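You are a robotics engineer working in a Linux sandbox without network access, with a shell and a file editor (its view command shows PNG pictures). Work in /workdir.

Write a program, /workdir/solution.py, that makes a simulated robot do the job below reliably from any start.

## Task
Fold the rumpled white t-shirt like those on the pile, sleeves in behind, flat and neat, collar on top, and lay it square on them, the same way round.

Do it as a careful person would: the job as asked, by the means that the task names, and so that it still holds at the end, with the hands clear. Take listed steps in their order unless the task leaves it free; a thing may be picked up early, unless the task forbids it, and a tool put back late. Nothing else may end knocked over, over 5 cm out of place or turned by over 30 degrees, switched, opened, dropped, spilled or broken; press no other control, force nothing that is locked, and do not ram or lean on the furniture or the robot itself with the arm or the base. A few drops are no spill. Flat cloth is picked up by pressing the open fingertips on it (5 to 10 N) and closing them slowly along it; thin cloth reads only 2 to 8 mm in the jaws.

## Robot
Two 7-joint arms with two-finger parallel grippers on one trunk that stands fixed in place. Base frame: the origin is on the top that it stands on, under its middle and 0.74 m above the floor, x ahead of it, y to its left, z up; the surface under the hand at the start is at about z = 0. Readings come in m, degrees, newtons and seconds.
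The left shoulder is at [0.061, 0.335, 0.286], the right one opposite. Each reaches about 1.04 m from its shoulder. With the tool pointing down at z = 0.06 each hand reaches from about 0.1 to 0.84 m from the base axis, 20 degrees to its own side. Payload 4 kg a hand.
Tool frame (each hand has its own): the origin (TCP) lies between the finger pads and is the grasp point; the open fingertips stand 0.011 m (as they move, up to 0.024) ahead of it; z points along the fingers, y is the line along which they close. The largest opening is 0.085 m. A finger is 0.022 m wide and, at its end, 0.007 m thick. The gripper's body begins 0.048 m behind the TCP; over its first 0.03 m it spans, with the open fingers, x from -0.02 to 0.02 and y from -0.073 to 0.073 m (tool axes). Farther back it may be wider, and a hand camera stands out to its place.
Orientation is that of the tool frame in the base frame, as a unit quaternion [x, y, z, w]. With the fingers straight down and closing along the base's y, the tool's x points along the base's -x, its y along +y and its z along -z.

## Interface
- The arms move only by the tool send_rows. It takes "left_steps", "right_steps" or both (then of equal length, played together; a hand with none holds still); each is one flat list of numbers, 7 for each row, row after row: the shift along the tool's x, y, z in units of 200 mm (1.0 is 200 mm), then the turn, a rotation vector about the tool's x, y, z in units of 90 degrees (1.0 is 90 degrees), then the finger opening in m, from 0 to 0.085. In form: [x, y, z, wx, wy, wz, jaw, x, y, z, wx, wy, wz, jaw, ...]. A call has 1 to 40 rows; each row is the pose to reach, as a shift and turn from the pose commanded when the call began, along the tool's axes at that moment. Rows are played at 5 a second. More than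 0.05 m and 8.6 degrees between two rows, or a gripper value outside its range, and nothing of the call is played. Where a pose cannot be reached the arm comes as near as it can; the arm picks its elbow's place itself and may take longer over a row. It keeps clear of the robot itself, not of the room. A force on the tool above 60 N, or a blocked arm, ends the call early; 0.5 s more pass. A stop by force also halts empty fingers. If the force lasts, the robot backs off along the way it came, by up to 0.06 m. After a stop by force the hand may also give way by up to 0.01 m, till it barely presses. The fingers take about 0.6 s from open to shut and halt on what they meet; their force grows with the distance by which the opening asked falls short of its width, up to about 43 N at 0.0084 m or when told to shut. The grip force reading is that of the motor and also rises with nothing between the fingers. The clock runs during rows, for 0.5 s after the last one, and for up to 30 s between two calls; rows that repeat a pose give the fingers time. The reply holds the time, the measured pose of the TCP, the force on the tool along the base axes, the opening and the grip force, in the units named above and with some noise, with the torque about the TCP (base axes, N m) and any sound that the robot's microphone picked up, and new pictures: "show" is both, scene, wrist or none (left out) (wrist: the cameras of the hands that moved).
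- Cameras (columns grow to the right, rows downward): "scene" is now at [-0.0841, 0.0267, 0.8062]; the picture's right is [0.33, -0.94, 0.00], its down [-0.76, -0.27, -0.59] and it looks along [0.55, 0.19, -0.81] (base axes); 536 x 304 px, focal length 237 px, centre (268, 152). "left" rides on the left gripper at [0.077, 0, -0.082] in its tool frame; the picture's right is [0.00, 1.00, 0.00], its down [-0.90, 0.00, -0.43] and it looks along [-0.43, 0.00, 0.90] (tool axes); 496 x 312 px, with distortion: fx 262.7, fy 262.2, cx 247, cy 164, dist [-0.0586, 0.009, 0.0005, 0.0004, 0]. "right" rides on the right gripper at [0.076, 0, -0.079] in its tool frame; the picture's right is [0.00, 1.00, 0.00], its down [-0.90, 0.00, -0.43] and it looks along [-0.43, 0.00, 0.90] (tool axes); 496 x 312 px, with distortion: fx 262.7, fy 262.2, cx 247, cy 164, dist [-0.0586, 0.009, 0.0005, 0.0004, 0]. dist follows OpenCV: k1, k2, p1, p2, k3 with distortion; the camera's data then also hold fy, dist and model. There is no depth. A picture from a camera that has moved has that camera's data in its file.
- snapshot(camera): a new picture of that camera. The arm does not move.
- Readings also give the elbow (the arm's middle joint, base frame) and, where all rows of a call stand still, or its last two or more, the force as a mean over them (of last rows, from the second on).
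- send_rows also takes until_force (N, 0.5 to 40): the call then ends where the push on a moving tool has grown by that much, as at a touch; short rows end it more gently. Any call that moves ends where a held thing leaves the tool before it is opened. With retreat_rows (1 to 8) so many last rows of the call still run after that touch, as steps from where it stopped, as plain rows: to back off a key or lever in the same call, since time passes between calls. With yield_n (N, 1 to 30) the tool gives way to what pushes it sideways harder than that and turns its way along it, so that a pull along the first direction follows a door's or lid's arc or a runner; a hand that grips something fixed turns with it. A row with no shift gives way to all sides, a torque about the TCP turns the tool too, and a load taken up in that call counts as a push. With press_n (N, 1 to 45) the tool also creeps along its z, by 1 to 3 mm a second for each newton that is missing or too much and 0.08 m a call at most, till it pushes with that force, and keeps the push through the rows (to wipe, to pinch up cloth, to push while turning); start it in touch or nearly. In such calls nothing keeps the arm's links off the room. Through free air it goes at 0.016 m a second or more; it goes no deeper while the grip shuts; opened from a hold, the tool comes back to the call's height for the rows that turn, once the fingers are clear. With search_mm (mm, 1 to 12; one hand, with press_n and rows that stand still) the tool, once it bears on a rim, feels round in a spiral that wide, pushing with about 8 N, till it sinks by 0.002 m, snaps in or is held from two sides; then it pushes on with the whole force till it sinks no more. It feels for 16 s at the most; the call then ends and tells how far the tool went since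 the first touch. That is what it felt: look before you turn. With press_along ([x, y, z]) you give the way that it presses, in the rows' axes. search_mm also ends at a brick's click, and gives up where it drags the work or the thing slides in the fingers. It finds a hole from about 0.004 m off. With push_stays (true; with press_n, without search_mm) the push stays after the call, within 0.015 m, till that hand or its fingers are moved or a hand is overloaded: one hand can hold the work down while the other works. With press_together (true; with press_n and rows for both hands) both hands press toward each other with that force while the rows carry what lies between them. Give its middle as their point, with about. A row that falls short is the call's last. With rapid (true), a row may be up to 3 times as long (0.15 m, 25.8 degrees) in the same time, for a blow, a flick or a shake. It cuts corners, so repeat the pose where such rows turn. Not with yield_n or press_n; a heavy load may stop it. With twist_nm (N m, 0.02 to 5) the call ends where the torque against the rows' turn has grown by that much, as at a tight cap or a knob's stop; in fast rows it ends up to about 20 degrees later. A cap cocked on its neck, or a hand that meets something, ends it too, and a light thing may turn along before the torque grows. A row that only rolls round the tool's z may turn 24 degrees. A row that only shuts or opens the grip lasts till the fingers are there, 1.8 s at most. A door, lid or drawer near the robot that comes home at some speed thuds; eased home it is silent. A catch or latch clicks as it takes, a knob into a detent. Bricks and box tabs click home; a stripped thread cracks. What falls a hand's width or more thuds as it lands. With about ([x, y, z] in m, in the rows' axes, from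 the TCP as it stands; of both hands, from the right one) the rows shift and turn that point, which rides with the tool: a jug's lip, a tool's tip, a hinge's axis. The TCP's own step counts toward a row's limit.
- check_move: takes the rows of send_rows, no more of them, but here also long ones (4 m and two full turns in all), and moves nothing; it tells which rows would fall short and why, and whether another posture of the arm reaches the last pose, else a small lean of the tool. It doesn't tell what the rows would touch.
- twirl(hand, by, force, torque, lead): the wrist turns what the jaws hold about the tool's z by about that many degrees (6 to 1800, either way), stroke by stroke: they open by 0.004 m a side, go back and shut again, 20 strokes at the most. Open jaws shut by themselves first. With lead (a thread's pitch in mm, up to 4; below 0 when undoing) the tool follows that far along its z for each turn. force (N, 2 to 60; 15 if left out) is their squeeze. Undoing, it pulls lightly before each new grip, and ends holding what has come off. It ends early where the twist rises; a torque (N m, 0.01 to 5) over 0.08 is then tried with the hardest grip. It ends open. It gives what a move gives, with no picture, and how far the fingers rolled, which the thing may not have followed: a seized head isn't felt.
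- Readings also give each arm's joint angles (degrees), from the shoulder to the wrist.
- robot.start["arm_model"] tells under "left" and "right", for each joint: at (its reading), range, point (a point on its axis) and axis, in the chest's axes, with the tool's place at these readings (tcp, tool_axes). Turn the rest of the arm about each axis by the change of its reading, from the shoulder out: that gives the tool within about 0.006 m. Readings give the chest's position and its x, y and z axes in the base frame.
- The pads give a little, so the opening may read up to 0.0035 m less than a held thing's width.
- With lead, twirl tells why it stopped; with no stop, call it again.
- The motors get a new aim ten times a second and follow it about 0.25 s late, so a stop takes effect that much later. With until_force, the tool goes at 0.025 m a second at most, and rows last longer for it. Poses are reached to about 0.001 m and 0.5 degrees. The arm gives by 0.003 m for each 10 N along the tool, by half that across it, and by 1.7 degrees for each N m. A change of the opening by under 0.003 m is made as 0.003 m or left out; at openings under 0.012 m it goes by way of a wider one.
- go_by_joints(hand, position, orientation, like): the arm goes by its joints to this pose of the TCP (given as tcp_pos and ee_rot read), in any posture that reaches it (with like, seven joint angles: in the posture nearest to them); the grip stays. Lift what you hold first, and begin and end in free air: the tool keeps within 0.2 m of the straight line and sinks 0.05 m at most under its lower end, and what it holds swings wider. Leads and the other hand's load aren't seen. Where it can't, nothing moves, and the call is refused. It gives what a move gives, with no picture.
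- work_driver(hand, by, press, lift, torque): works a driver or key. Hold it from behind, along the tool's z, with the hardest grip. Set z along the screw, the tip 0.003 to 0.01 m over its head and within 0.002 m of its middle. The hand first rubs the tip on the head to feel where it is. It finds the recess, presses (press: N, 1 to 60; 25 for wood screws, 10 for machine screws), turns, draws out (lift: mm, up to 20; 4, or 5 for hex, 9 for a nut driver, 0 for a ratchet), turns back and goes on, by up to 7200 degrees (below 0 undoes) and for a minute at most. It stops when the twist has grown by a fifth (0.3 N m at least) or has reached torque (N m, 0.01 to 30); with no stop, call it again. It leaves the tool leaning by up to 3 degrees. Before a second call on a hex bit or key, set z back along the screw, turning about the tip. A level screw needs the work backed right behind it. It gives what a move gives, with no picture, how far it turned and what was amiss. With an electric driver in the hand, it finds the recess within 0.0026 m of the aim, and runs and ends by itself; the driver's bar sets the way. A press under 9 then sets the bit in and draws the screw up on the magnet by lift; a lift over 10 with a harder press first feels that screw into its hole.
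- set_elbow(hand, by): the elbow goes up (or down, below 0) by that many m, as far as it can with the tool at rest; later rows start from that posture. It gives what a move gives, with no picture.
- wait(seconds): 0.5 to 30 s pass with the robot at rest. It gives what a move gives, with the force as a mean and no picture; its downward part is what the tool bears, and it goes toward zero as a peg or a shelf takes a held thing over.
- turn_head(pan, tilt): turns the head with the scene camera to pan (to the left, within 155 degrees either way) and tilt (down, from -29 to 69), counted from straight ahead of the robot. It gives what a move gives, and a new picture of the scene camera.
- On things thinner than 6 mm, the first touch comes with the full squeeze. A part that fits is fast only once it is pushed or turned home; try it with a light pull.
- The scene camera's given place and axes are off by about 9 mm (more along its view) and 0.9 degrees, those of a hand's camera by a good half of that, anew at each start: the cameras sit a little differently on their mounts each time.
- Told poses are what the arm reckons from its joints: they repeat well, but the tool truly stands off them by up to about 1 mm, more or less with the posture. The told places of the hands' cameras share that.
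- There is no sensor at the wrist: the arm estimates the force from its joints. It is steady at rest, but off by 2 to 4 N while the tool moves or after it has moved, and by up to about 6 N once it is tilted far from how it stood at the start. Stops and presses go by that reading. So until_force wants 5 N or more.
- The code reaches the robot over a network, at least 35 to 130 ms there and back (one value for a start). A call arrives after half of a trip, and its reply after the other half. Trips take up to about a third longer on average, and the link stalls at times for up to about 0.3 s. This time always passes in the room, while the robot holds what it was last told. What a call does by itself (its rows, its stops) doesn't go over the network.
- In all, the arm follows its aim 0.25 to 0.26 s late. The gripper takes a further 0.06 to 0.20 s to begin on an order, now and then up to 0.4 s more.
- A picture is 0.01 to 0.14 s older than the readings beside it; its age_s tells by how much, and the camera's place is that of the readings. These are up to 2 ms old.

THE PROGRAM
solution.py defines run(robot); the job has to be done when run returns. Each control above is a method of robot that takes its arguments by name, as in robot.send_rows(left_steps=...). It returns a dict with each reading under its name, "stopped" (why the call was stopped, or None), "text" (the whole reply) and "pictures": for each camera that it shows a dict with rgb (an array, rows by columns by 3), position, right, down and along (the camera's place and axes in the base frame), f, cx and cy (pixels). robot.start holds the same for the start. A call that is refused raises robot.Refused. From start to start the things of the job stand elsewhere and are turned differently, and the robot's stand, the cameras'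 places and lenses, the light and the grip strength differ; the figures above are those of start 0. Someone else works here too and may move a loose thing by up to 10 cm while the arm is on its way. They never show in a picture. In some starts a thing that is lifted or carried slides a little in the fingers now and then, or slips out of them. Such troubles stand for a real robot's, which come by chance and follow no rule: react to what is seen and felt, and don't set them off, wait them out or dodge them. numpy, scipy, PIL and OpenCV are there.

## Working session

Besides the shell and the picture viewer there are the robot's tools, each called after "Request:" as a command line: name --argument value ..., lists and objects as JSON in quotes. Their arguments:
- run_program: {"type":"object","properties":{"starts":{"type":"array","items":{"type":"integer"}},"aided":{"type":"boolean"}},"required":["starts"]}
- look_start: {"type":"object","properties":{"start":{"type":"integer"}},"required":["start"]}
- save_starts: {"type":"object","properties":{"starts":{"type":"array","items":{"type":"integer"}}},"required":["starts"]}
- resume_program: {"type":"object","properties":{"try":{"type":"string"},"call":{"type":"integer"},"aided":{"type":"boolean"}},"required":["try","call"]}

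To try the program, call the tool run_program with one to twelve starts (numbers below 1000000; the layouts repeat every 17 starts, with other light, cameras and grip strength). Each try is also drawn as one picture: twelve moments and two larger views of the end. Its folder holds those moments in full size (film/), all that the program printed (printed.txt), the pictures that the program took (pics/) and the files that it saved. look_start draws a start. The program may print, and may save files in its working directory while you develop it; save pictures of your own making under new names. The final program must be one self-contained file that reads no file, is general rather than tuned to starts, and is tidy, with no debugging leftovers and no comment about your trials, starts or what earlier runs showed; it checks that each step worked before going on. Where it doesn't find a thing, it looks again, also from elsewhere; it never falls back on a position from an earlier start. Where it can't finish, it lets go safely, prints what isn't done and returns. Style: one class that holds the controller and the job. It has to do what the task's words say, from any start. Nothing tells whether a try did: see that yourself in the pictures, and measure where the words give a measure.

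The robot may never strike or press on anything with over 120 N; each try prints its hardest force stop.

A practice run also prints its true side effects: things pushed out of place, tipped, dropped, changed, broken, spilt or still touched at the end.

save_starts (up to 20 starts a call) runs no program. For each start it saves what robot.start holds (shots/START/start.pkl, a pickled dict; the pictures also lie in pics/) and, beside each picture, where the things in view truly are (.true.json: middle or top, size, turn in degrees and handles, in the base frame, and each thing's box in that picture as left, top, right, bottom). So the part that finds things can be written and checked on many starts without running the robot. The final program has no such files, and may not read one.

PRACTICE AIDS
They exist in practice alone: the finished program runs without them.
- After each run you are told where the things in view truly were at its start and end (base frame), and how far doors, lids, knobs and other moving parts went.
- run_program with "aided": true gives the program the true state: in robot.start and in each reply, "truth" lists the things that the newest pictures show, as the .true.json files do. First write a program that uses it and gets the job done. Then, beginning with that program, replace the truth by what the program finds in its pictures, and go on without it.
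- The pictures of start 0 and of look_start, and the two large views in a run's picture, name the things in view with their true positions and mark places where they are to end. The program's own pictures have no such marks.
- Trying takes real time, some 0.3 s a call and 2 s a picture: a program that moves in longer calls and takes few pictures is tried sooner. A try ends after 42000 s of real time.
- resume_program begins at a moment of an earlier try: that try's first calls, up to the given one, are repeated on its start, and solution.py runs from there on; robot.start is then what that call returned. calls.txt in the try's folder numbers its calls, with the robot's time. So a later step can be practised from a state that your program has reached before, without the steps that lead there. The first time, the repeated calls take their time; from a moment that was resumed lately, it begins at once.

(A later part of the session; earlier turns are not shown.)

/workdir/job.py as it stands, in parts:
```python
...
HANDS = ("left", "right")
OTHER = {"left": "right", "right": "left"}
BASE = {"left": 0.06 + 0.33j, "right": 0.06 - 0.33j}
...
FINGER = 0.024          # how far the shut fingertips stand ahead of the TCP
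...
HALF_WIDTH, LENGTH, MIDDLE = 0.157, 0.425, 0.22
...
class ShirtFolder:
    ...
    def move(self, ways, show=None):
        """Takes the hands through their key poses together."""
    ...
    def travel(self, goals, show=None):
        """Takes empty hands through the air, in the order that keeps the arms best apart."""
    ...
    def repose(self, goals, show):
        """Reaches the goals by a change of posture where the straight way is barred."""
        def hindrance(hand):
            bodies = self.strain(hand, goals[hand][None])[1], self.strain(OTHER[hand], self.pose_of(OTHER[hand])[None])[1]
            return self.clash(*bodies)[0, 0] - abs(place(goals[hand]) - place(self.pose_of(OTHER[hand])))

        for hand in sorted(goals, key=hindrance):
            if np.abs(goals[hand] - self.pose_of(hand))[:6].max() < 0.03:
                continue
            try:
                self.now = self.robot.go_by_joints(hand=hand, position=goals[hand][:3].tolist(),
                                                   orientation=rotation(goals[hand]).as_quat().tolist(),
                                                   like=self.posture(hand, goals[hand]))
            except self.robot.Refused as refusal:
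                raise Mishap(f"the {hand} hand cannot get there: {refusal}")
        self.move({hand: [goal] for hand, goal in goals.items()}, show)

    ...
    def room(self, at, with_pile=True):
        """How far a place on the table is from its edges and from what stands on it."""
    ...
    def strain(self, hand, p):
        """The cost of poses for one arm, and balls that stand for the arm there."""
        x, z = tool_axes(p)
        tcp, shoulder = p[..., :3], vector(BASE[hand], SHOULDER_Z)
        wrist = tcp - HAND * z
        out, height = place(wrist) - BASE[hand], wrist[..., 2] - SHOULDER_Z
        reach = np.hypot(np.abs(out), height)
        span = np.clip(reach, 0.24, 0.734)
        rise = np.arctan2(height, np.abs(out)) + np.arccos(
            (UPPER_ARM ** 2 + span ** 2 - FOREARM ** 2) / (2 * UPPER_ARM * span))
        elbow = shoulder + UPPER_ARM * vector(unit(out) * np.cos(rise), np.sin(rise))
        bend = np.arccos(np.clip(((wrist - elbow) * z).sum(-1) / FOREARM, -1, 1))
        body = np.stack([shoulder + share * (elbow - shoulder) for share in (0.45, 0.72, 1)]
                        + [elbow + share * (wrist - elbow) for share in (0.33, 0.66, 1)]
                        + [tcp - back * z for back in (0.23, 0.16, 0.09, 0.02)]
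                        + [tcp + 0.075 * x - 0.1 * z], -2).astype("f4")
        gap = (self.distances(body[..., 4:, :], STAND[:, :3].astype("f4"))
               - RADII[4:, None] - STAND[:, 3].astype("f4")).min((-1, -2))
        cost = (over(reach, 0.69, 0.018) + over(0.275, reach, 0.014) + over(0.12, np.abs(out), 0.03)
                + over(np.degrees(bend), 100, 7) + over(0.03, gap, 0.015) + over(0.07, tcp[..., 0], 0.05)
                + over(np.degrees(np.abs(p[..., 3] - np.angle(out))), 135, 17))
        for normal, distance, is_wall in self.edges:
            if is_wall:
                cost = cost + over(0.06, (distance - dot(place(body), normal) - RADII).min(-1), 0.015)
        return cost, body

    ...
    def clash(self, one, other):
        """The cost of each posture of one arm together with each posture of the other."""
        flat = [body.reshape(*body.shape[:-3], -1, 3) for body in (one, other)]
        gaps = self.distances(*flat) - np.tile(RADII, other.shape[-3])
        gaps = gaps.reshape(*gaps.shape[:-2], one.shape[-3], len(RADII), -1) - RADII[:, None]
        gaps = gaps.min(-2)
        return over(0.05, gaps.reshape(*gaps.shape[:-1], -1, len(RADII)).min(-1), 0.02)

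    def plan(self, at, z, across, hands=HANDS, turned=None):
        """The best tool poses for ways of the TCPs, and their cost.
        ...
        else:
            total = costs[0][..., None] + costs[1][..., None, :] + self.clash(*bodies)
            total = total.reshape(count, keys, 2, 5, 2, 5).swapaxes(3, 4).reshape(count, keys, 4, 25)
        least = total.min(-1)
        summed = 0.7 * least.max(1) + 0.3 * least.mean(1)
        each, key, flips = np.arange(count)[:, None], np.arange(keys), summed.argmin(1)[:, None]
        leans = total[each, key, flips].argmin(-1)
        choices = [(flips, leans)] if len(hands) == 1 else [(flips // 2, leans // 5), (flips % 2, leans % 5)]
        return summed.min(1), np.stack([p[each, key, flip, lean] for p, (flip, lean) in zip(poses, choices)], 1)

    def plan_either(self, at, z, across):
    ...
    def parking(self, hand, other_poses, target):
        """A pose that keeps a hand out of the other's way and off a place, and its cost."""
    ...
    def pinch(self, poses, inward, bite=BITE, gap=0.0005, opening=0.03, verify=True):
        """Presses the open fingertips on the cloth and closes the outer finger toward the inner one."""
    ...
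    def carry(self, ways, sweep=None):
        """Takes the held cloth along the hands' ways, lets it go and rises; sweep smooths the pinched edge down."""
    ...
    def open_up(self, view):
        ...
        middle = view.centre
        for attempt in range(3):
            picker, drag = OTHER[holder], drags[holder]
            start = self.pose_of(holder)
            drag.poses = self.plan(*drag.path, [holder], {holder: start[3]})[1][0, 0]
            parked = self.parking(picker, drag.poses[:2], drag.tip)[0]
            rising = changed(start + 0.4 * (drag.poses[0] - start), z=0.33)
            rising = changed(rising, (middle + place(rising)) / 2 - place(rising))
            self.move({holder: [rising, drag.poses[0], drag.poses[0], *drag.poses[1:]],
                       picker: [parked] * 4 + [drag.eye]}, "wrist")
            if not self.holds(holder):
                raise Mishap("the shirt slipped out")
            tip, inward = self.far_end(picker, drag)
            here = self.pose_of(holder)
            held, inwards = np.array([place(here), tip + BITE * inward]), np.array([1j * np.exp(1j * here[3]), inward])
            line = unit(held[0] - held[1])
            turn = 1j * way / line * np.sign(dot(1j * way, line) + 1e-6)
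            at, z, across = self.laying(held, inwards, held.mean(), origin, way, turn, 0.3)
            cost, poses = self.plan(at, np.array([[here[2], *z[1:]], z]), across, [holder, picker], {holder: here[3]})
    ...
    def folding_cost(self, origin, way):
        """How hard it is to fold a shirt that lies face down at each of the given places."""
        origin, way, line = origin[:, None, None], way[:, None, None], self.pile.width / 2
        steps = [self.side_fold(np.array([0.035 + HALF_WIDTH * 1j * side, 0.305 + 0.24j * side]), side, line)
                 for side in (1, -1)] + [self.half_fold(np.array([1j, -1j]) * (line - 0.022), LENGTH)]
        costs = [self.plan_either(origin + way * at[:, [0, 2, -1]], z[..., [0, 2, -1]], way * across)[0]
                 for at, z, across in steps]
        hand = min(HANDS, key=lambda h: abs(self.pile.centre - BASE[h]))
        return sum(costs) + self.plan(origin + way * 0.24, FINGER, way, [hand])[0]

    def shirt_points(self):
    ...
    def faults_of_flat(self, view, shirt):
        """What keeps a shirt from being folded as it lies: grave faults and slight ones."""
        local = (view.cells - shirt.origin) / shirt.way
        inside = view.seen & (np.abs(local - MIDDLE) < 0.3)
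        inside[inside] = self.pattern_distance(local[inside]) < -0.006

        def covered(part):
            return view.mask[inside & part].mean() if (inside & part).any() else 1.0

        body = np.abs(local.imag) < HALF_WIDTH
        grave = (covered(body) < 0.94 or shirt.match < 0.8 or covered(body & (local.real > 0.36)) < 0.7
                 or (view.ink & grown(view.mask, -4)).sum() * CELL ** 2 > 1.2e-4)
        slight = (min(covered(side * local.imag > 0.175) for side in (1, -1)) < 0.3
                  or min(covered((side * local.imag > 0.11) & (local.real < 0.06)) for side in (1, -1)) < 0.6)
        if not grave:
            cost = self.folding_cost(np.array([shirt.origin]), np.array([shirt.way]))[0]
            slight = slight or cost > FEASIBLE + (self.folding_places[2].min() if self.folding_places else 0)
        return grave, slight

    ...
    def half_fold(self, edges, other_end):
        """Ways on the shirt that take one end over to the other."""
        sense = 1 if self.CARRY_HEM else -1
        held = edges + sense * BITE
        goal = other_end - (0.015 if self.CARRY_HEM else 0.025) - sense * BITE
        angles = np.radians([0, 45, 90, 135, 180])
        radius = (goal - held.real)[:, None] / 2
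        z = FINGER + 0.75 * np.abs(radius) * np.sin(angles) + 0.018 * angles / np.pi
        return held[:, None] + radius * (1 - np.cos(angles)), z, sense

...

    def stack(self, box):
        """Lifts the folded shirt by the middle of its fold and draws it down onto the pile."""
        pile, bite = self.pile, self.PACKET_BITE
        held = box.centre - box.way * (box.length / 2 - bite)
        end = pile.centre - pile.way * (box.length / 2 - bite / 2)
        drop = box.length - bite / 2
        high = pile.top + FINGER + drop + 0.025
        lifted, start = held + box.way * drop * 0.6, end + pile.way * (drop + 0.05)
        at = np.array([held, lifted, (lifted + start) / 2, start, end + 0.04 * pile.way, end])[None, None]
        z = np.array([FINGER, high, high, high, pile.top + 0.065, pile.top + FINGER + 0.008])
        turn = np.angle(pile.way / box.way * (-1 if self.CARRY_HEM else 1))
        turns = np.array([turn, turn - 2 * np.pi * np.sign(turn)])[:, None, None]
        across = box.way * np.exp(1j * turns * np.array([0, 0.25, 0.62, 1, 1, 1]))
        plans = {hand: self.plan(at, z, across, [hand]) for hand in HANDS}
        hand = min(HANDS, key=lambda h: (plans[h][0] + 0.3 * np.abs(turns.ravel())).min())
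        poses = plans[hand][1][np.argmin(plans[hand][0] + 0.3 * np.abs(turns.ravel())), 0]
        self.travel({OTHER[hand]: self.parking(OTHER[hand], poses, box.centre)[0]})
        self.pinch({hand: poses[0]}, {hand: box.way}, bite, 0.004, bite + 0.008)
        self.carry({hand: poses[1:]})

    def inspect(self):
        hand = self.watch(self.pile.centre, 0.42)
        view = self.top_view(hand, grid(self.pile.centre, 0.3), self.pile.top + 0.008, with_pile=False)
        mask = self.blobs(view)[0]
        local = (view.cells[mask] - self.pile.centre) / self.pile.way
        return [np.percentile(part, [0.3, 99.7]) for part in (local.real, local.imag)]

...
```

View /workdir/view/s.png

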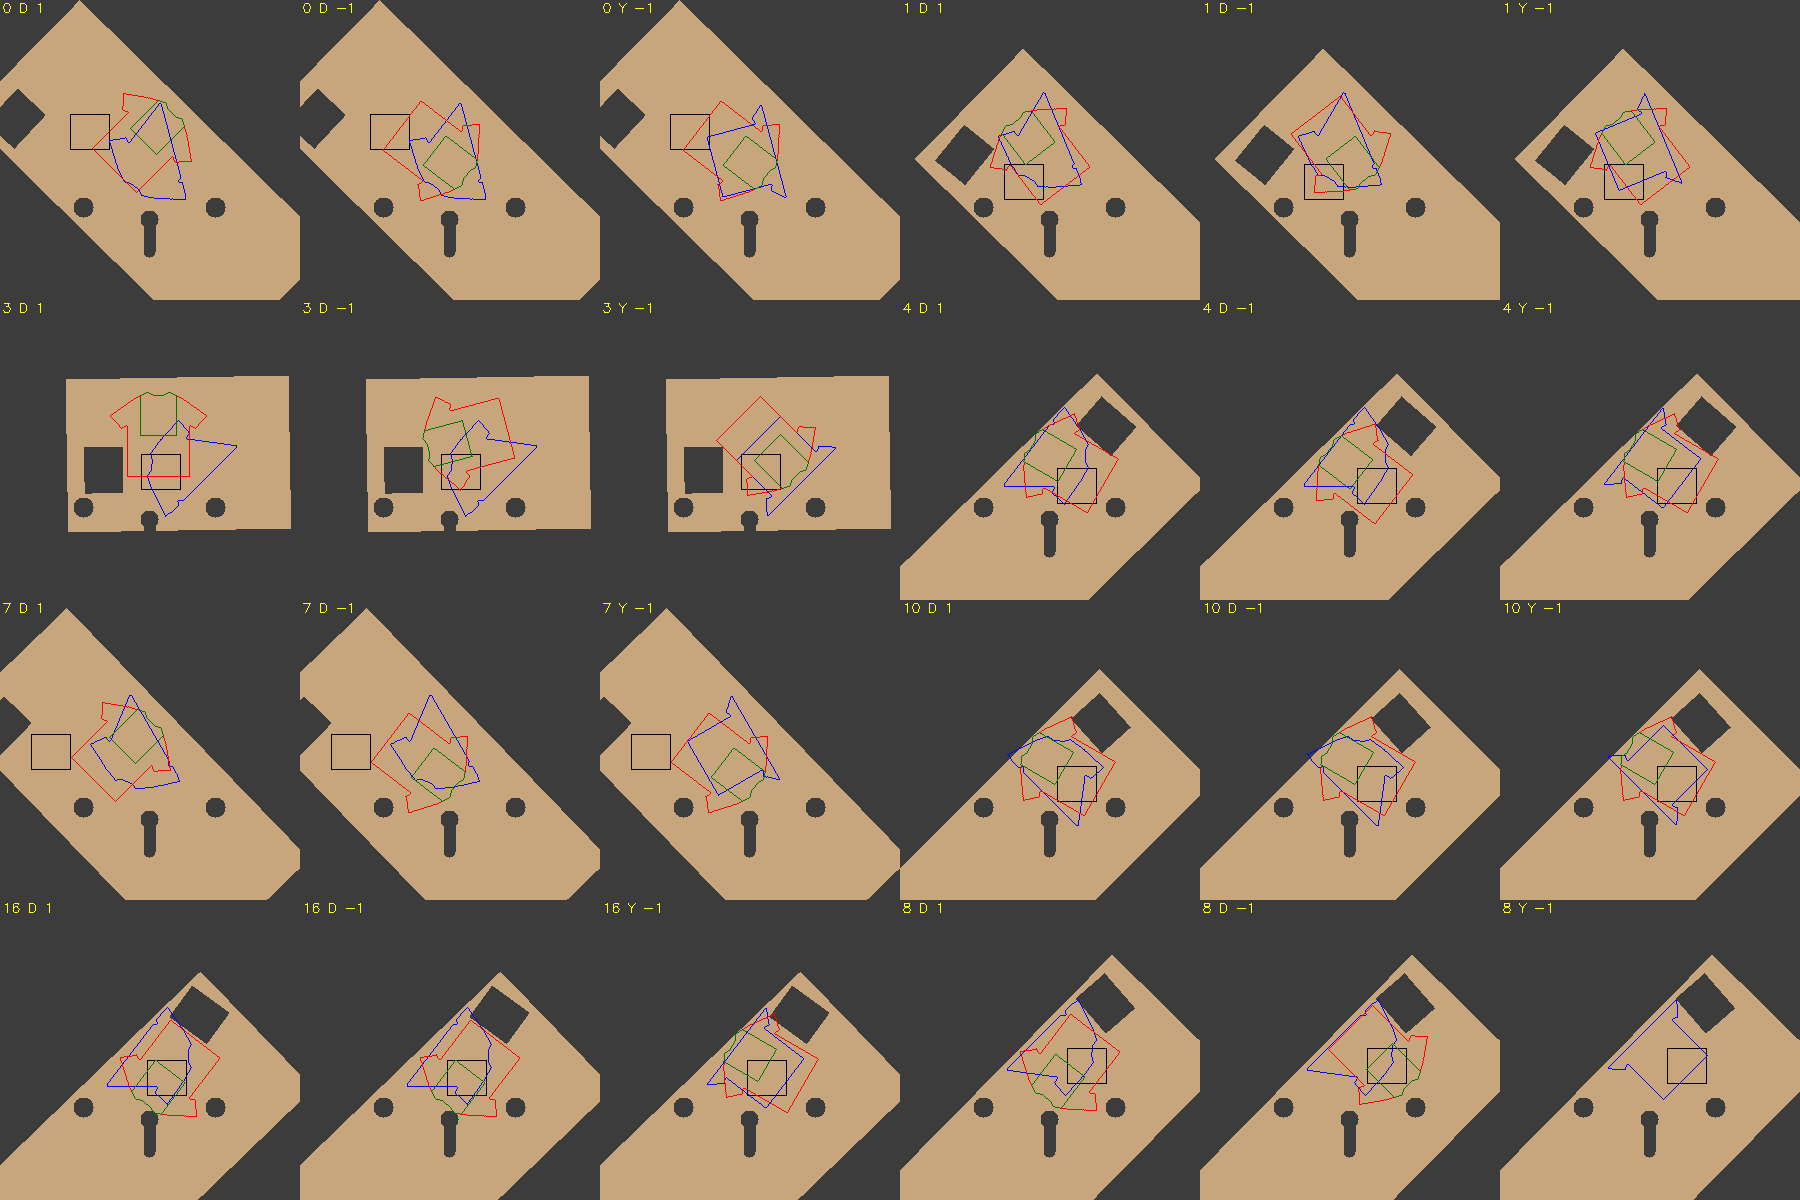

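```bash
cd /workdir; python - <<'E'
s=open('job.py').read()
def rep(a,b):
    global s
    assert s.count(a)==1,(s.count(a),a); s=s.replace(a,b)
rep("""        return summed.min(1), np.stack([p[each, key, flip, lean] for p, (flip, lean) in zip(poses, choices)], 1)
""","""        poses = np.stack([p[each, key, flip, lean] for p, (flip, lean) in zip(poses, choices)], 1)
        return summed.min(1) + 0.5 * self.hindrance(dict(zip(hands, poses.swapaxes(0, 1)))), poses

    def hindrance(self, ways):
        \"\"\"The highest cost on the way between the key poses of one or two hands.\"\"\"
        costs, bodies = zip(*(self.strain(hand, np.concatenate(
            [way[..., :-1, :] + share * np.diff(way, axis=-2) for share in (0.25, 0.5, 0.75)], -2))
            for hand, way in ways.items()))
        cost = sum(costs)
        if len(ways) == 2:
            cost = cost + self.clash(*(body[..., None, :, :] for body in bodies))[..., 0, 0]
        return cost.max(-1, initial=0)
""")
rep("135, 17))","138, 13))")
rep("""        def hindrance(hand):
            bodies""","""        def blocked(hand):
            bodies""")
rep("key=hindrance","key=blocked")
rep("""            self.move({holder: [rising, drag.poses[0], drag.poses[0], *drag.poses[1:]],
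                       picker: [parked] * 4 + [drag.eye]}, "wrist")
""","""            drawn = [rising, drag.poses[0], drag.poses[0], *drag.poses[1:]]
            options = [{holder: np.array(drawn + drawn[-1:] * late),
                        picker: np.array([parked] * 4 + [parked + share * (drag.eye - parked) for share in shares])}
                       for late, shares in ((0, [1]), (1, [0.5, 1]), (1, [0, 1]))]
            self.move(min(options, key=lambda ways: max(1.5, self.hindrance(ways))), "wrist")
""")
rep("""        inside = view.seen & (np.abs(local - MIDDLE) < 0.3)""","""        inside = (view.seen | (self.room(view.cells) < -0.005)) & (np.abs(local - MIDDLE) < 0.3)""")
rep("""        hand = min(HANDS, key=lambda h: abs(self.pile.centre - BASE[h]))
        return sum(costs) + self.plan(origin + way * 0.24, FINGER, way, [hand])[0]
""","""        sense = 1 if self.CARRY_HEM else -1
        return sum(costs) + self.plan_stacking((origin + way * (0.21 + 0.108 * sense)).ravel(), sense * way.ravel(), 0.22)[0]
""")
a=s.index("    def stack(self, box):"); b=s.index("    def inspect(self):")
s=s[:a]+'''    def plan_stacking(self, centre, way, length):
        """Cost, hand and poses to lift packets by the middle of their fold and draw them down onto the pile."""
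        pile, bite = self.pile, self.PACKET_BITE
        held, end = centre - way * (length / 2 - bite), pile.centre - pile.way * (length / 2 - bite / 2)
        drop = length - bite / 2
        high = pile.top + FINGER + drop + 0.025
        lifted, start = held + way * drop * 0.6, end + pile.way * (drop + 0.05)
        at = np.stack(np.broadcast_arrays(held, lifted, (lifted + start) / 2, start, end + 0.04 * pile.way, end), 1)
        z = np.array([FINGER, high, high, high, pile.top + 0.065, pile.top + FINGER + 0.008])
        short = np.angle(pile.way / way * (-1 if self.CARRY_HEM else 1))
        hands, costs, poses = [], [], []
        for hand in (h for h in HANDS if abs(pile.centre - BASE[h]) < min(abs(pile.centre - b) for b in BASE.values()) + 0.4):
            for turn in (short, short - 2 * np.pi * np.sign(short)):
                across = way[:, None] * np.exp(1j * turn[:, None] * np.array([0, 0.25, 0.62, 1, 1, 1]))
                cost, found = self.plan(at[:, None], z, across[:, None], [hand])
                hands.append(hand)
                costs.append(cost + 0.2 * np.abs(turn))
                poses.append(found[:, 0])
        best = np.argmin(costs, axis=0)
        return np.min(costs, axis=0), np.array(hands)[best], np.array(poses)[best, np.arange(len(best))]

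    def stack(self, box):
        _, (hand,), (poses,) = self.plan_stacking(np.array([box.centre]), np.array([box.way]), box.length)
        hand = str(hand)
        self.travel({OTHER[hand]: self.parking(OTHER[hand], poses, box.centre)[0]})
        self.pinch({hand: poses[0]}, {hand: box.way}, self.PACKET_BITE, 0.004, self.PACKET_BITE + 0.008)
        self.carry({hand: poses[1:]})

'''+s[b:]
open('job.py','w').write(s)
E
wc -l job.py; python tools/mock.py 0,7,4,10,16,8 "[('D',1),('Y',-1)]"
```

```text
1168 job.py
== 0 D 1 cpu 2 sim 7 active 0 carries 0 max 1.1
 Traceback (most recent call last):
  File "/workdir/tools/mock.py", line 53, in <module>
    try: d.run()
         ~~~~~^^
  File "/workdir/job.py", line 1152, in run
    way = self.fold_in_half(*self.fold_sides(*self.spread_out()))
                                              ~~~~~~~~~~~~~~~^^
  File "/workdir/job.py", line 1008, in spread_out
    self.open_up(view)
    ~~~~~~~~~~~~^^^^^^
  File "/workdir/job.py", line 897, in open_up
    origin, way, place_cost = self.spreading_places()
                              ~~~~~~~~~~~~~~~~~~~~~^^
  File "/workdir/job.py", line 862, in spreading_places
    cost = cost + 0.5 * self.plan_either(at, FINGER, inward * way[:, None, None])[0]
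                        ~~~~~~~~~~~~~~~~^^^^^^^^^^^^^^^^^^^^^^^^^^^^^^^^^^^^^^^^^
  File "/workdir/job.py", line 346, in plan_either
    (cost, poses), (other, swapped) = (self.plan(at[:, ::i], z[:, ::i], across[:, ::i]) for i in (1, -1))
    ^^^^^^^^^^^^^^^^^^^^^^^^^^^^^^^
  File "/workdir/job.py", line 346, in <genexpr>
    (cost, poses), (other, swapped) = (self.plan(at[:, ::i], z[:, ::i], across[:, ::i]) for i in (1, -1))
                                       ~~~~~~~~~^^^^^^^^^^^^^^^^^^^^^^^^^^^^^^^^^^^^^^^
  File "/workdir/job.py", line 331, in plan
    return summed.min(1) + 0.5 * self.hindrance(dict(zip(hands, poses.swapaxes(0, 1)))), poses
                                 ~~~~~~~~~~~~~~^^^^^^^^^^^^^^^^^^^^^^^^^^^^^^^^^^^^^^^^
  File "/workdir/job.py", line 340, in hindrance
    cost = cost + self.clash(*(body[..., None, :, :] for body in bodies))[..., 0, 0]
                  ~~~~~~~~~~^^^^^^^^^^^^^^^^^^^^^^^^^^^^^^^^^^^^^^^^^^^^^
  File "/workdir/job.py", line 289, in clash
    flat = [body.reshape(*body.shape[:-3], -1, 3) for body in (one, other)]
            ~~~~~~~~~~~~^^^^^^^^^^^^^^^^^^^^^^^^^
ValueError: cannot reshape array of size 0 into shape (144,0,newaxis,3)


== 0 Y -1 cpu 2 sim 7 active 0 carries 0 max 1.1
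 Traceback (most recent call last):
  File "/workdir/tools/mock.py", line 53, in <module>
    try: d.run()
         ~~~~~^^
  File "/workdir/job.py", line 1152, in run
    way = self.fold_in_half(*self.fold_sides(*self.spread_out()))
                                              ~~~~~~~~~~~~~~~^^
  File "/workdir/job.py", line 1008, in spread_out
    self.open_up(view)
    ~~~~~~~~~~~~^^^^^^
  File "/workdir/job.py", line 897, in open_up
    origin, way, place_cost = self.spreading_places()
                              ~~~~~~~~~~~~~~~~~~~~~^^
  File "/workdir/job.py", line 862, in spreading_places
    cost = cost + 0.5 * self.plan_either(at, FINGER, inward * way[:, None, None])[0]
                        ~~~~~~~~~~~~~~~~^^^^^^^^^^^^^^^^^^^^^^^^^^^^^^^^^^^^^^^^^
  File "/workdir/job.py", line 346, in plan_either
    (cost, poses), (other, swapped) = (self.plan(at[:, ::i], z[:, ::i], across[:, ::i]) for i in (1, -1))
    ^^^^^^^^^^^^^^^^^^^^^^^^^^^^^^^
  File "/workdir/job.py", line 346, in <genexpr>
    (cost, poses), (other, swapped) = (self.plan(at[:, ::i], z[:, ::i], across[:, ::i]) for i in (1, -1))
                                       ~~~~~~~~~^^^^^^^^^^^^^^^^^^^^^^^^^^^^^^^^^^^^^^^
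  File "/workdir/job.py", line 331, in plan
    return summed.min(1) + 0.5 * self.hindrance(dict(zip(hands, poses.swapaxes(0, 1)))), poses
                                 ~~~~~~~~~~~~~~^^^^^^^^^^^^^^^^^^^^^^^^^^^^^^^^^^^^^^^^
  File "/workdir/job.py", line 340, in hindrance
    cost = cost + self.clash(*(body[..., None, :, :] for body in bodies))[..., 0, 0]
                  ~~~~~~~~~~^^^^^^^^^^^^^^^^^^^^^^^^^^^^^^^^^^^^^^^^^^^^^
  File "/workdir/job.py", line 289, in clash
    flat = [body.reshape(*body.shape[:-3], -1, 3) for body in (one, other)]
            ~~~~~~~~~~~~^^^^^^^^^^^^^^^^^^^^^^^^^
ValueError: cannot reshape array of size 0 into shape (144,0,newaxis,3)


== 7 D 1 cpu 2 sim 5 active 0 carries 0 max 1.9
 Traceback (most recent call last):
  File "/workdir/tools/mock.py", line 53, in <module>
    try: d.run()
         ~~~~~^^
  File "/workdir/job.py", line 1152, in run
    way = self.fold_in_half(*self.fold_sides(*self.spread_out()))
                                              ~~~~~~~~~~~~~~~^^
  File "/workdir/job.py", line 1008, in spread_out
    self.open_up(view)
    ~~~~~~~~~~~~^^^^^^
  File "/workdir/job.py", line 897, in open_up
    origin, way, place_cost = self.spreading_places()
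                              ~~~~~~~~~~~~~~~~~~~~~^^
  File "/workdir/job.py", line 862, in spreading_places
    cost = cost + 0.5 * self.plan_either(at, FINGER, inward * way[:, None, None])[0]
                        ~~~~~~~~~~~~~~~~^^^^^^^^^^^^^^^^^^^^^^^^^^^^^^^^^^^^^^^^^
  File "/workdir/job.py", line 346, in plan_either
    (cost, poses), (other, swapped) = (self.plan(at[:, ::i], z[:, ::i], across[:, ::i]) for i in (1, -1))
    ^^^^^^^^^^^^^^^^^^^^^^^^^^^^^^^
  File "/workdir/job.py", line 346, in <genexpr>
    (cost, poses), (other, swapped) = (self.plan(at[:, ::i], z[:, ::i], across[:, ::i]) for i in (1, -1))
                                       ~~~~~~~~~^^^^^^^^^^^^^^^^^^^^^^^^^^^^^^^^^^^^^^^
  File "/workdir/job.py", line 331, in plan
    return summed.min(1) + 0.5 * self.hindrance(dict(zip(hands, poses.swapaxes(0, 1)))), poses
                                 ~~~~~~~~~~~~~~^^^^^^^^^^^^^^^^^^^^^^^^^^^^^^^^^^^^^^^^
  File "/workdir/job.py", line 340, in hindrance
    cost = cost + self.clash(*(body[..., None, :, :] for body in bodies))[..., 0, 0]
                  ~~~~~~~~~~^^^^^^^^^^^^^^^^^^^^^^^^^^^^^^^^^^^^^^^^^^^^^
  File "/workdir/job.py", line 289, in clash
    flat = [body.reshape(*body.shape[:-3], -1, 3) for body in (one, other)]
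            ~~~~~~~~~~~~^^^^^^^^^^^^^^^^^^^^^^^^^
ValueError: cannot reshape array of size 0 into shape (144,0,newaxis,3)


== 7 Y -1 cpu 2 sim 5 active 0 carries 0 max 1.9
 Traceback (most recent call last):
  File "/workdir/tools/mock.py", line 53, in <module>
    try: d.run()
         ~~~~~^^
  File "/workdir/job.py", line 1152, in run
    way = self.fold_in_half(*self.fold_sides(*self.spread_out()))
                                              ~~~~~~~~~~~~~~~^^
  File "/workdir/job.py", line 1008, in spread_out
    self.open_up(view)
    ~~~~~~~~~~~~^^^^^^
  File "/workdir/job.py", line 897, in open_up
    origin, way, place_cost = self.spreading_places()
                              ~~~~~~~~~~~~~~~~~~~~~^^
  File "/workdir/job.py", line 862, in spreading_places
    cost = cost + 0.5 * self.plan_either(at, FINGER, inward * way[:, None, None])[0]
                        ~~~~~~~~~~~~~~~~^^^^^^^^^^^^^^^^^^^^^^^^^^^^^^^^^^^^^^^^^
  File "/workdir/job.py", line 346, in plan_either
    (cost, poses), (other, swapped) = (self.plan(at[:, ::i], z[:, ::i], across[:, ::i]) for i in (1, -1))
    ^^^^^^^^^^^^^^^^^^^^^^^^^^^^^^^
  File "/workdir/job.py", line 346, in <genexpr>
    (cost, poses), (other, swapped) = (self.plan(at[:, ::i], z[:, ::i], across[:, ::i]) for i in (1, -1))
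                                       ~~~~~~~~~^^^^^^^^^^^^^^^^^^^^^^^^^^^^^^^^^^^^^^^
  File "/workdir/job.py", line 331, in plan
    return summed.min(1) + 0.5 * self.hindrance(dict(zip(hands, poses.swapaxes(0, 1)))), poses
                                 ~~~~~~~~~~~~~~^^^^^^^^^^^^^^^^^^^^^^^^^^^^^^^^^^^^^^^^
  File "/workdir/job.py", line 340, in hindrance
    cost = cost + self.clash(*(body[..., None, :, :] for body in bodies))[..., 0, 0]
                  ~~~~~~~~~~^^^^^^^^^^^^^^^^^^^^^^^^^^^^^^^^^^^^^^^^^^^^^
  File "/workdir/job.py", line 289, in clash
    flat = [body.reshape(*body.shape[:-3], -1, 3) for body in (one, other)]
            ~~~~~~~~~~~~^^^^^^^^^^^^^^^^^^^^^^^^^
ValueError: cannot reshape array of size 0 into shape (144,0,newaxis,3)


== 4 D 1 cpu 1 sim 4 active 0 carries 0 max 0.0
 Traceback (most recent call last):
  File "/workdir/tools/mock.py", line 53, in <module>
    try: d.run()
         ~~~~~^^
  File "/workdir/job.py", line 1152, in run
    way = self.fold_in_half(*self.fold_sides(*self.spread_out()))
                                              ~~~~~~~~~~~~~~~^^
  File "/workdir/job.py", line 1008, in spread_out
    self.open_up(view)
    ~~~~~~~~~~~~^^^^^^
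  File "/workdir/job.py", line 897, in open_up
    origin, way, place_cost = self.spreading_places()
                              ~~~~~~~~~~~~~~~~~~~~~^^
  File "/workdir/job.py", line 862, in spreading_places
    cost = cost + 0.5 * self.plan_either(at, FINGER, inward * way[:, None, None])[0]
                        ~~~~~~~~~~~~~~~~^^^^^^^^^^^^^^^^^^^^^^^^^^^^^^^^^^^^^^^^^
  File "/workdir/job.py", line 346, in plan_either
    (cost, poses), (other, swapped) = (self.plan(at[:, ::i], z[:, ::i], across[:, ::i]) for i in (1, -1))
    ^^^^^^^^^^^^^^^^^^^^^^^^^^^^^^^
  File "/workdir/job.py", line 346, in <genexpr>
    (cost, poses), (other, swapped) = (self.plan(at[:, ::i], z[:, ::i], across[:, ::i]) for i in (1, -1))
                                       ~~~~~~~~~^^^^^^^^^^^^^^^^^^^^^^^^^^^^^^^^^^^^^^^
  File "/workdir/job.py", line 331, in plan
    return summed.min(1) + 0.5 * self.hindrance(dict(zip(hands, poses.swapaxes(0, 1)))), poses
                                 ~~~~~~~~~~~~~~^^^^^^^^^^^^^^^^^^^^^^^^^^^^^^^^^^^^^^^^
  File "/workdir/job.py", line 340, in hindrance
    cost = cost + self.clash(*(body[..., None, :, :] for body in bodies))[..., 0, 0]
                  ~~~~~~~~~~^^^^^^^^^^^^^^^^^^^^^^^^^^^^^^^^^^^^^^^^^^^^^
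  File "/workdir/job.py", line 289, in clash
    flat = [body.reshape(*body.shape[:-3], -1, 3) for body in (one, other)]
            ~~~~~~~~~~~~^^^^^^^^^^^^^^^^^^^^^^^^^
ValueError: cannot reshape array of size 0 into shape (144,0,newaxis,3)


== 4 Y -1 cpu 1 sim 4 active 0 carries 0 max 0.0
 Traceback (most recent call last):
  File "/workdir/tools/mock.py", line 53, in <module>
    try: d.run()
         ~~~~~^^
  File "/workdir/job.py", line 1152, in run
    way = self.fold_in_half(*self.fold_sides(*self.spread_out()))
                                              ~~~~~~~~~~~~~~~^^
  File "/workdir/job.py", line 1008, in spread_out
    self.open_up(view)
    ~~~~~~~~~~~~^^^^^^
  File "/workdir/job.py", line 897, in open_up
    origin, way, place_cost = self.spreading_places()
                              ~~~~~~~~~~~~~~~~~~~~~^^
  File "/workdir/job.py", line 862, in spreading_places
    cost = cost + 0.5 * self.plan_either(at, FINGER, inward * way[:, None, None])[0]
                        ~~~~~~~~~~~~~~~~^^^^^^^^^^^^^^^^^^^^^^^^^^^^^^^^^^^^^^^^^
  File "/workdir/job.py", line 346, in plan_either
    (cost, poses), (other, swapped) = (self.plan(at[:, ::i], z[:, ::i], across[:, ::i]) for i in (1, -1))
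    ^^^^^^^^^^^^^^^^^^^^^^^^^^^^^^^
  File "/workdir/job.py", line 346, in <genexpr>
    (cost, poses), (other, swapped) = (self.plan(at[:, ::i], z[:, ::i], across[:, ::i]) for i in (1, -1))
                                       ~~~~~~~~~^^^^^^^^^^^^^^^^^^^^^^^^^^^^^^^^^^^^^^^
  File "/workdir/job.py", line 331, in plan
    return summed.min(1) + 0.5 * self.hindrance(dict(zip(hands, poses.swapaxes(0, 1)))), poses
                                 ~~~~~~~~~~~~~~^^^^^^^^^^^^^^^^^^^^^^^^^^^^^^^^^^^^^^^^
  File "/workdir/job.py", line 340, in hindrance
    cost = cost + self.clash(*(body[..., None, :, :] for body in bodies))[..., 0, 0]
                  ~~~~~~~~~~^^^^^^^^^^^^^^^^^^^^^^^^^^^^^^^^^^^^^^^^^^^^^
  File "/workdir/job.py", line 289, in clash
    flat = [body.reshape(*body.shape[:-3], -1, 3) for body in (one, other)]
            ~~~~~~~~~~~~^^^^^^^^^^^^^^^^^^^^^^^^^
ValueError: cannot reshape array of size 0 into shape (144,0,newaxis,3)


== 10 D 1 cpu 1 sim 4 active 0 carries 0 max 0.0
 Traceback (most recent call last):
  File "/workdir/tools/mock.py", line 53, in <module>
    try: d.run()
         ~~~~~^^
  File "/workdir/job.py", line 1152, in run
    way = self.fold_in_half(*self.fold_sides(*self.spread_out()))
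                                              ~~~~~~~~~~~~~~~^^
  File "/workdir/job.py", line 1008, in spread_out
    self.open_up(view)
    ~~~~~~~~~~~~^^^^^^
  File "/workdir/job.py", line 897, in open_up
    origin, way, place_cost = self.spreading_places()
                              ~~~~~~~~~~~~~~~~~~~~~^^
  File "/workdir/job.py", line 862, in spreading_places
    cost = cost + 0.5 * self.plan_either(at, FINGER, inward * way[:, None, None])[0]
                        ~~~~~~~~~~~~~~~~^^^^^^^^^^^^^^^^^^^^^^^^^^^^^^^^^^^^^^^^^
  File "/workdir/job.py", line 346, in plan_either
    (cost, poses), (other, swapped) = (self.plan(at[:, ::i], z[:, ::i], across[:, ::i]) for i in (1, -1))
    ^^^^^^^^^^^^^^^^^^^^^^^^^^^^^^^
  File "/workdir/job.py", line 346, in <genexpr>
    (cost, poses), (other, swapped) = (self.plan(at[:, ::i], z[:, ::i], across[:, ::i]) for i in (1, -1))
                                       ~~~~~~~~~^^^^^^^^^^^^^^^^^^^^^^^^^^^^^^^^^^^^^^^
  File "/workdir/job.py", line 331, in plan
    return summed.min(1) + 0.5 * self.hindrance(dict(zip(hands, poses.swapaxes(0, 1)))), poses
                                 ~~~~~~~~~~~~~~^^^^^^^^^^^^^^^^^^^^^^^^^^^^^^^^^^^^^^^^
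  File "/workdir/job.py", line 340, in hindrance
    cost = cost + self.clash(*(body[..., None, :, :] for body in bodies))[..., 0, 0]
                  ~~~~~~~~~~^^^^^^^^^^^^^^^^^^^^^^^^^^^^^^^^^^^^^^^^^^^^^
  File "/workdir/job.py", line 289, in clash
    flat = [body.reshape(*body.shape[:-3], -1, 3) for body in (one, other)]
            ~~~~~~~~~~~~^^^^^^^^^^^^^^^^^^^^^^^^^
ValueError: cannot reshape array of size 0 into shape (144,0,newaxis,3)


== 10 Y -1 cpu 1 sim 4 active 0 carries 0 max 0.0
 Traceback (most recent call last):
  File "/workdir/tools/mock.py", line 53, in <module>
    try: d.run()
         ~~~~~^^
  File "/workdir/job.py", line 1152, in run
    way = self.fold_in_half(*self.fold_sides(*self.spread_out()))
                                              ~~~~~~~~~~~~~~~^^
  File "/workdir/job.py", line 1008, in spread_out
    self.open_up(view)
    ~~~~~~~~~~~~^^^^^^
  File "/workdir/job.py", line 897, in open_up
    origin, way, place_cost = self.spreading_places()
                              ~~~~~~~~~~~~~~~~~~~~~^^
  File "/workdir/job.py", line 862, in spreading_places
    cost = cost + 0.5 * self.plan_either(at, FINGER, inward * way[:, None, None])[0]
                        ~~~~~~~~~~~~~~~~^^^^^^^^^^^^^^^^^^^^^^^^^^^^^^^^^^^^^^^^^
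  File "/workdir/job.py", line 346, in plan_either
    (cost, poses), (other, swapped) = (self.plan(at[:, ::i], z[:, ::i], across[:, ::i]) for i in (1, -1))
    ^^^^^^^^^^^^^^^^^^^^^^^^^^^^^^^
  File "/workdir/job.py", line 346, in <genexpr>
    (cost, poses), (other, swapped) = (self.plan(at[:, ::i], z[:, ::i], across[:, ::i]) for i in (1, -1))
                                       ~~~~~~~~~^^^^^^^^^^^^^^^^^^^^^^^^^^^^^^^^^^^^^^^
  File "/workdir/job.py", line 331, in plan
    return summed.min(1) + 0.5 * self.hindrance(dict(zip(hands, poses.swapaxes(0, 1)))), poses
                                 ~~~~~~~~~~~~~~^^^^^^^^^^^^^^^^^^^^^^^^^^^^^^^^^^^^^^^^
  File "/workdir/job.py", line 340, in hindrance
    cost = cost + self.clash(*(body[..., None, :, :] for body in bodies))[..., 0, 0]
                  ~~~~~~~~~~^^^^^^^^^^^^^^^^^^^^^^^^^^^^^^^^^^^^^^^^^^^^^
  File "/workdir/job.py", line 289, in clash
    flat = [body.reshape(*body.shape[:-3], -1, 3) for body in (one, other)]
            ~~~~~~~~~~~~^^^^^^^^^^^^^^^^^^^^^^^^^
ValueError: cannot reshape array of size 0 into shape (144,0,newaxis,3)


== 16 D 1 cpu 1 sim 5 active 0 carries 0 max 1.1
 Traceback (most recent call last):
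  File "/workdir/tools/mock.py", line 53, in <module>
    try: d.run()
         ~~~~~^^
  File "/workdir/job.py", line 1152, in run
    way = self.fold_in_half(*self.fold_sides(*self.spread_out()))
                                              ~~~~~~~~~~~~~~~^^
  File "/workdir/job.py", line 1008, in spread_out
    self.open_up(view)
    ~~~~~~~~~~~~^^^^^^
  File "/workdir/job.py", line 897, in open_up
    origin, way, place_cost = self.spreading_places()
                              ~~~~~~~~~~~~~~~~~~~~~^^
  File "/workdir/job.py", line 862, in spreading_places
    cost = cost + 0.5 * self.plan_either(at, FINGER, inward * way[:, None, None])[0]
                        ~~~~~~~~~~~~~~~~^^^^^^^^^^^^^^^^^^^^^^^^^^^^^^^^^^^^^^^^^
  File "/workdir/job.py", line 346, in plan_either
    (cost, poses), (other, swapped) = (self.plan(at[:, ::i], z[:, ::i], across[:, ::i]) for i in (1, -1))
    ^^^^^^^^^^^^^^^^^^^^^^^^^^^^^^^
  File "/workdir/job.py", line 346, in <genexpr>
    (cost, poses), (other, swapped) = (self.plan(at[:, ::i], z[:, ::i], across[:, ::i]) for i in (1, -1))
                                       ~~~~~~~~~^^^^^^^^^^^^^^^^^^^^^^^^^^^^^^^^^^^^^^^
  File "/workdir/job.py", line 331, in plan
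    return summed.min(1) + 0.5 * self.hindrance(dict(zip(hands, poses.swapaxes(0, 1)))), poses
                                 ~~~~~~~~~~~~~~^^^^^^^^^^^^^^^^^^^^^^^^^^^^^^^^^^^^^^^^
  File "/workdir/job.py", line 340, in hindrance
    cost = cost + self.clash(*(body[..., None, :, :] for body in bodies))[..., 0, 0]
                  ~~~~~~~~~~^^^^^^^^^^^^^^^^^^^^^^^^^^^^^^^^^^^^^^^^^^^^^
  File "/workdir/job.py", line 289, in clash
    flat = [body.reshape(*body.shape[:-3], -1, 3) for body in (one, other)]
            ~~~~~~~~~~~~^^^^^^^^^^^^^^^^^^^^^^^^^
ValueError: cannot reshape array of size 0 into shape (144,0,newaxis,3)


== 16 Y -1 cpu 1 sim 5 active 0 carries 0 max 1.1
 Traceback (most recent call last):
  File "/workdir/tools/mock.py", line 53, in <module>
    try: d.run()
         ~~~~~^^
  File "/workdir/job.py", line 1152, in run
    way = self.fold_in_half(*self.fold_sides(*self.spread_out()))
                                              ~~~~~~~~~~~~~~~^^
  File "/workdir/job.py", line 1008, in spread_out
    self.open_up(view)
    ~~~~~~~~~~~~^^^^^^
  File "/workdir/job.py", line 897, in open_up
    origin, way, place_cost = self.spreading_places()
                              ~~~~~~~~~~~~~~~~~~~~~^^
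  File "/workdir/job.py", line 862, in spreading_places
    cost = cost + 0.5 * self.plan_either(at, FINGER, inward * way[:, None, None])[0]
                        ~~~~~~~~~~~~~~~~^^^^^^^^^^^^^^^^^^^^^^^^^^^^^^^^^^^^^^^^^
  File "/workdir/job.py", line 346, in plan_either
    (cost, poses), (other, swapped) = (self.plan(at[:, ::i], z[:, ::i], across[:, ::i]) for i in (1, -1))
    ^^^^^^^^^^^^^^^^^^^^^^^^^^^^^^^
  File "/workdir/job.py", line 346, in <genexpr>
    (cost, poses), (other, swapped) = (self.plan(at[:, ::i], z[:, ::i], across[:, ::i]) for i in (1, -1))
                                       ~~~~~~~~~^^^^^^^^^^^^^^^^^^^^^^^^^^^^^^^^^^^^^^^
  File "/workdir/job.py", line 331, in plan
    return summed.min(1) + 0.5 * self.hindrance(dict(zip(hands, poses.swapaxes(0, 1)))), poses
                                 ~~~~~~~~~~~~~~^^^^^^^^^^^^^^^^^^^^^^^^^^^^^^^^^^^^^^^^
  File "/workdir/job.py", line 340, in hindrance
    cost = cost + self.clash(*(body[..., None, :, :] for body in bodies))[..., 0, 0]
                  ~~~~~~~~~~^^^^^^^^^^^^^^^^^^^^^^^^^^^^^^^^^^^^^^^^^^^^^
  File "/workdir/job.py", line 289, in clash
    flat = [body.reshape(*body.shape[:-3], -1, 3) for body in (one, other)]
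            ~~~~~~~~~~~~^^^^^^^^^^^^^^^^^^^^^^^^^
ValueError: cannot reshape array of size 0 into shape (144,0,newaxis,3)


== 8 D 1 cpu 1 sim 5 active 0 carries 0 max 0.0
 Traceback (most recent call last):
  File "/workdir/tools/mock.py", line 53, in <module>
    try: d.run()
         ~~~~~^^
  File "/workdir/job.py", line 1152, in run
    way = self.fold_in_half(*self.fold_sides(*self.spread_out()))
                                              ~~~~~~~~~~~~~~~^^
  File "/workdir/job.py", line 1008, in spread_out
    self.open_up(view)
    ~~~~~~~~~~~~^^^^^^
  File "/workdir/job.py", line 897, in open_up
    origin, way, place_cost = self.spreading_places()
                              ~~~~~~~~~~~~~~~~~~~~~^^
  File "/workdir/job.py", line 862, in spreading_places
    cost = cost + 0.5 * self.plan_either(at, FINGER, inward * way[:, None, None])[0]
                        ~~~~~~~~~~~~~~~~^^^^^^^^^^^^^^^^^^^^^^^^^^^^^^^^^^^^^^^^^
  File "/workdir/job.py", line 346, in plan_either
    (cost, poses), (other, swapped) = (self.plan(at[:, ::i], z[:, ::i], across[:, ::i]) for i in (1, -1))
    ^^^^^^^^^^^^^^^^^^^^^^^^^^^^^^^
  File "/workdir/job.py", line 346, in <genexpr>
    (cost, poses), (other, swapped) = (self.plan(at[:, ::i], z[:, ::i], across[:, ::i]) for i in (1, -1))
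                                       ~~~~~~~~~^^^^^^^^^^^^^^^^^^^^^^^^^^^^^^^^^^^^^^^
  File "/workdir/job.py", line 331, in plan
    return summed.min(1) + 0.5 * self.hindrance(dict(zip(hands, poses.swapaxes(0, 1)))), poses
                                 ~~~~~~~~~~~~~~^^^^^^^^^^^^^^^^^^^^^^^^^^^^^^^^^^^^^^^^
  File "/workdir/job.py", line 340, in hindrance
    cost = cost + self.clash(*(body[..., None, :, :] for body in bodies))[..., 0, 0]
                  ~~~~~~~~~~^^^^^^^^^^^^^^^^^^^^^^^^^^^^^^^^^^^^^^^^^^^^^
  File "/workdir/job.py", line 289, in clash
    flat = [body.reshape(*body.shape[:-3], -1, 3) for body in (one, other)]
            ~~~~~~~~~~~~^^^^^^^^^^^^^^^^^^^^^^^^^
ValueError: cannot reshape array of size 0 into shape (144,0,newaxis,3)


== 8 Y -1 cpu 1 sim 5 active 0 carries 0 max 0.0
 Traceback (most recent call last):
  File "/workdir/tools/mock.py", line 53, in <module>
    try: d.run()
         ~~~~~^^
  File "/workdir/job.py", line 1152, in run
    way = self.fold_in_half(*self.fold_sides(*self.spread_out()))
                                              ~~~~~~~~~~~~~~~^^
  File "/workdir/job.py", line 1008, in spread_out
    self.open_up(view)
    ~~~~~~~~~~~~^^^^^^
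  File "/workdir/job.py", line 897, in open_up
    origin, way, place_cost = self.spreading_places()
                              ~~~~~~~~~~~~~~~~~~~~~^^
  File "/workdir/job.py", line 862, in spreading_places
    cost = cost + 0.5 * self.plan_either(at, FINGER, inward * way[:, None, None])[0]
                        ~~~~~~~~~~~~~~~~^^^^^^^^^^^^^^^^^^^^^^^^^^^^^^^^^^^^^^^^^
  File "/workdir/job.py", line 346, in plan_either
    (cost, poses), (other, swapped) = (self.plan(at[:, ::i], z[:, ::i], across[:, ::i]) for i in (1, -1))
    ^^^^^^^^^^^^^^^^^^^^^^^^^^^^^^^
  File "/workdir/job.py", line 346, in <genexpr>
    (cost, poses), (other, swapped) = (self.plan(at[:, ::i], z[:, ::i], across[:, ::i]) for i in (1, -1))
                                       ~~~~~~~~~^^^^^^^^^^^^^^^^^^^^^^^^^^^^^^^^^^^^^^^
  File "/workdir/job.py", line 331, in plan
    return summed.min(1) + 0.5 * self.hindrance(dict(zip(hands, poses.swapaxes(0, 1)))), poses
                                 ~~~~~~~~~~~~~~^^^^^^^^^^^^^^^^^^^^^^^^^^^^^^^^^^^^^^^^
  File "/workdir/job.py", line 340, in hindrance
    cost = cost + self.clash(*(body[..., None, :, :] for body in bodies))[..., 0, 0]
                  ~~~~~~~~~~^^^^^^^^^^^^^^^^^^^^^^^^^^^^^^^^^^^^^^^^^^^^^
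  File "/workdir/job.py", line 289, in clash
    flat = [body.reshape(*body.shape[:-3], -1, 3) for body in (one, other)]
            ~~~~~~~~~~~~^^^^^^^^^^^^^^^^^^^^^^^^^
ValueError: cannot reshape array of size 0 into shape (144,0,newaxis,3)
```

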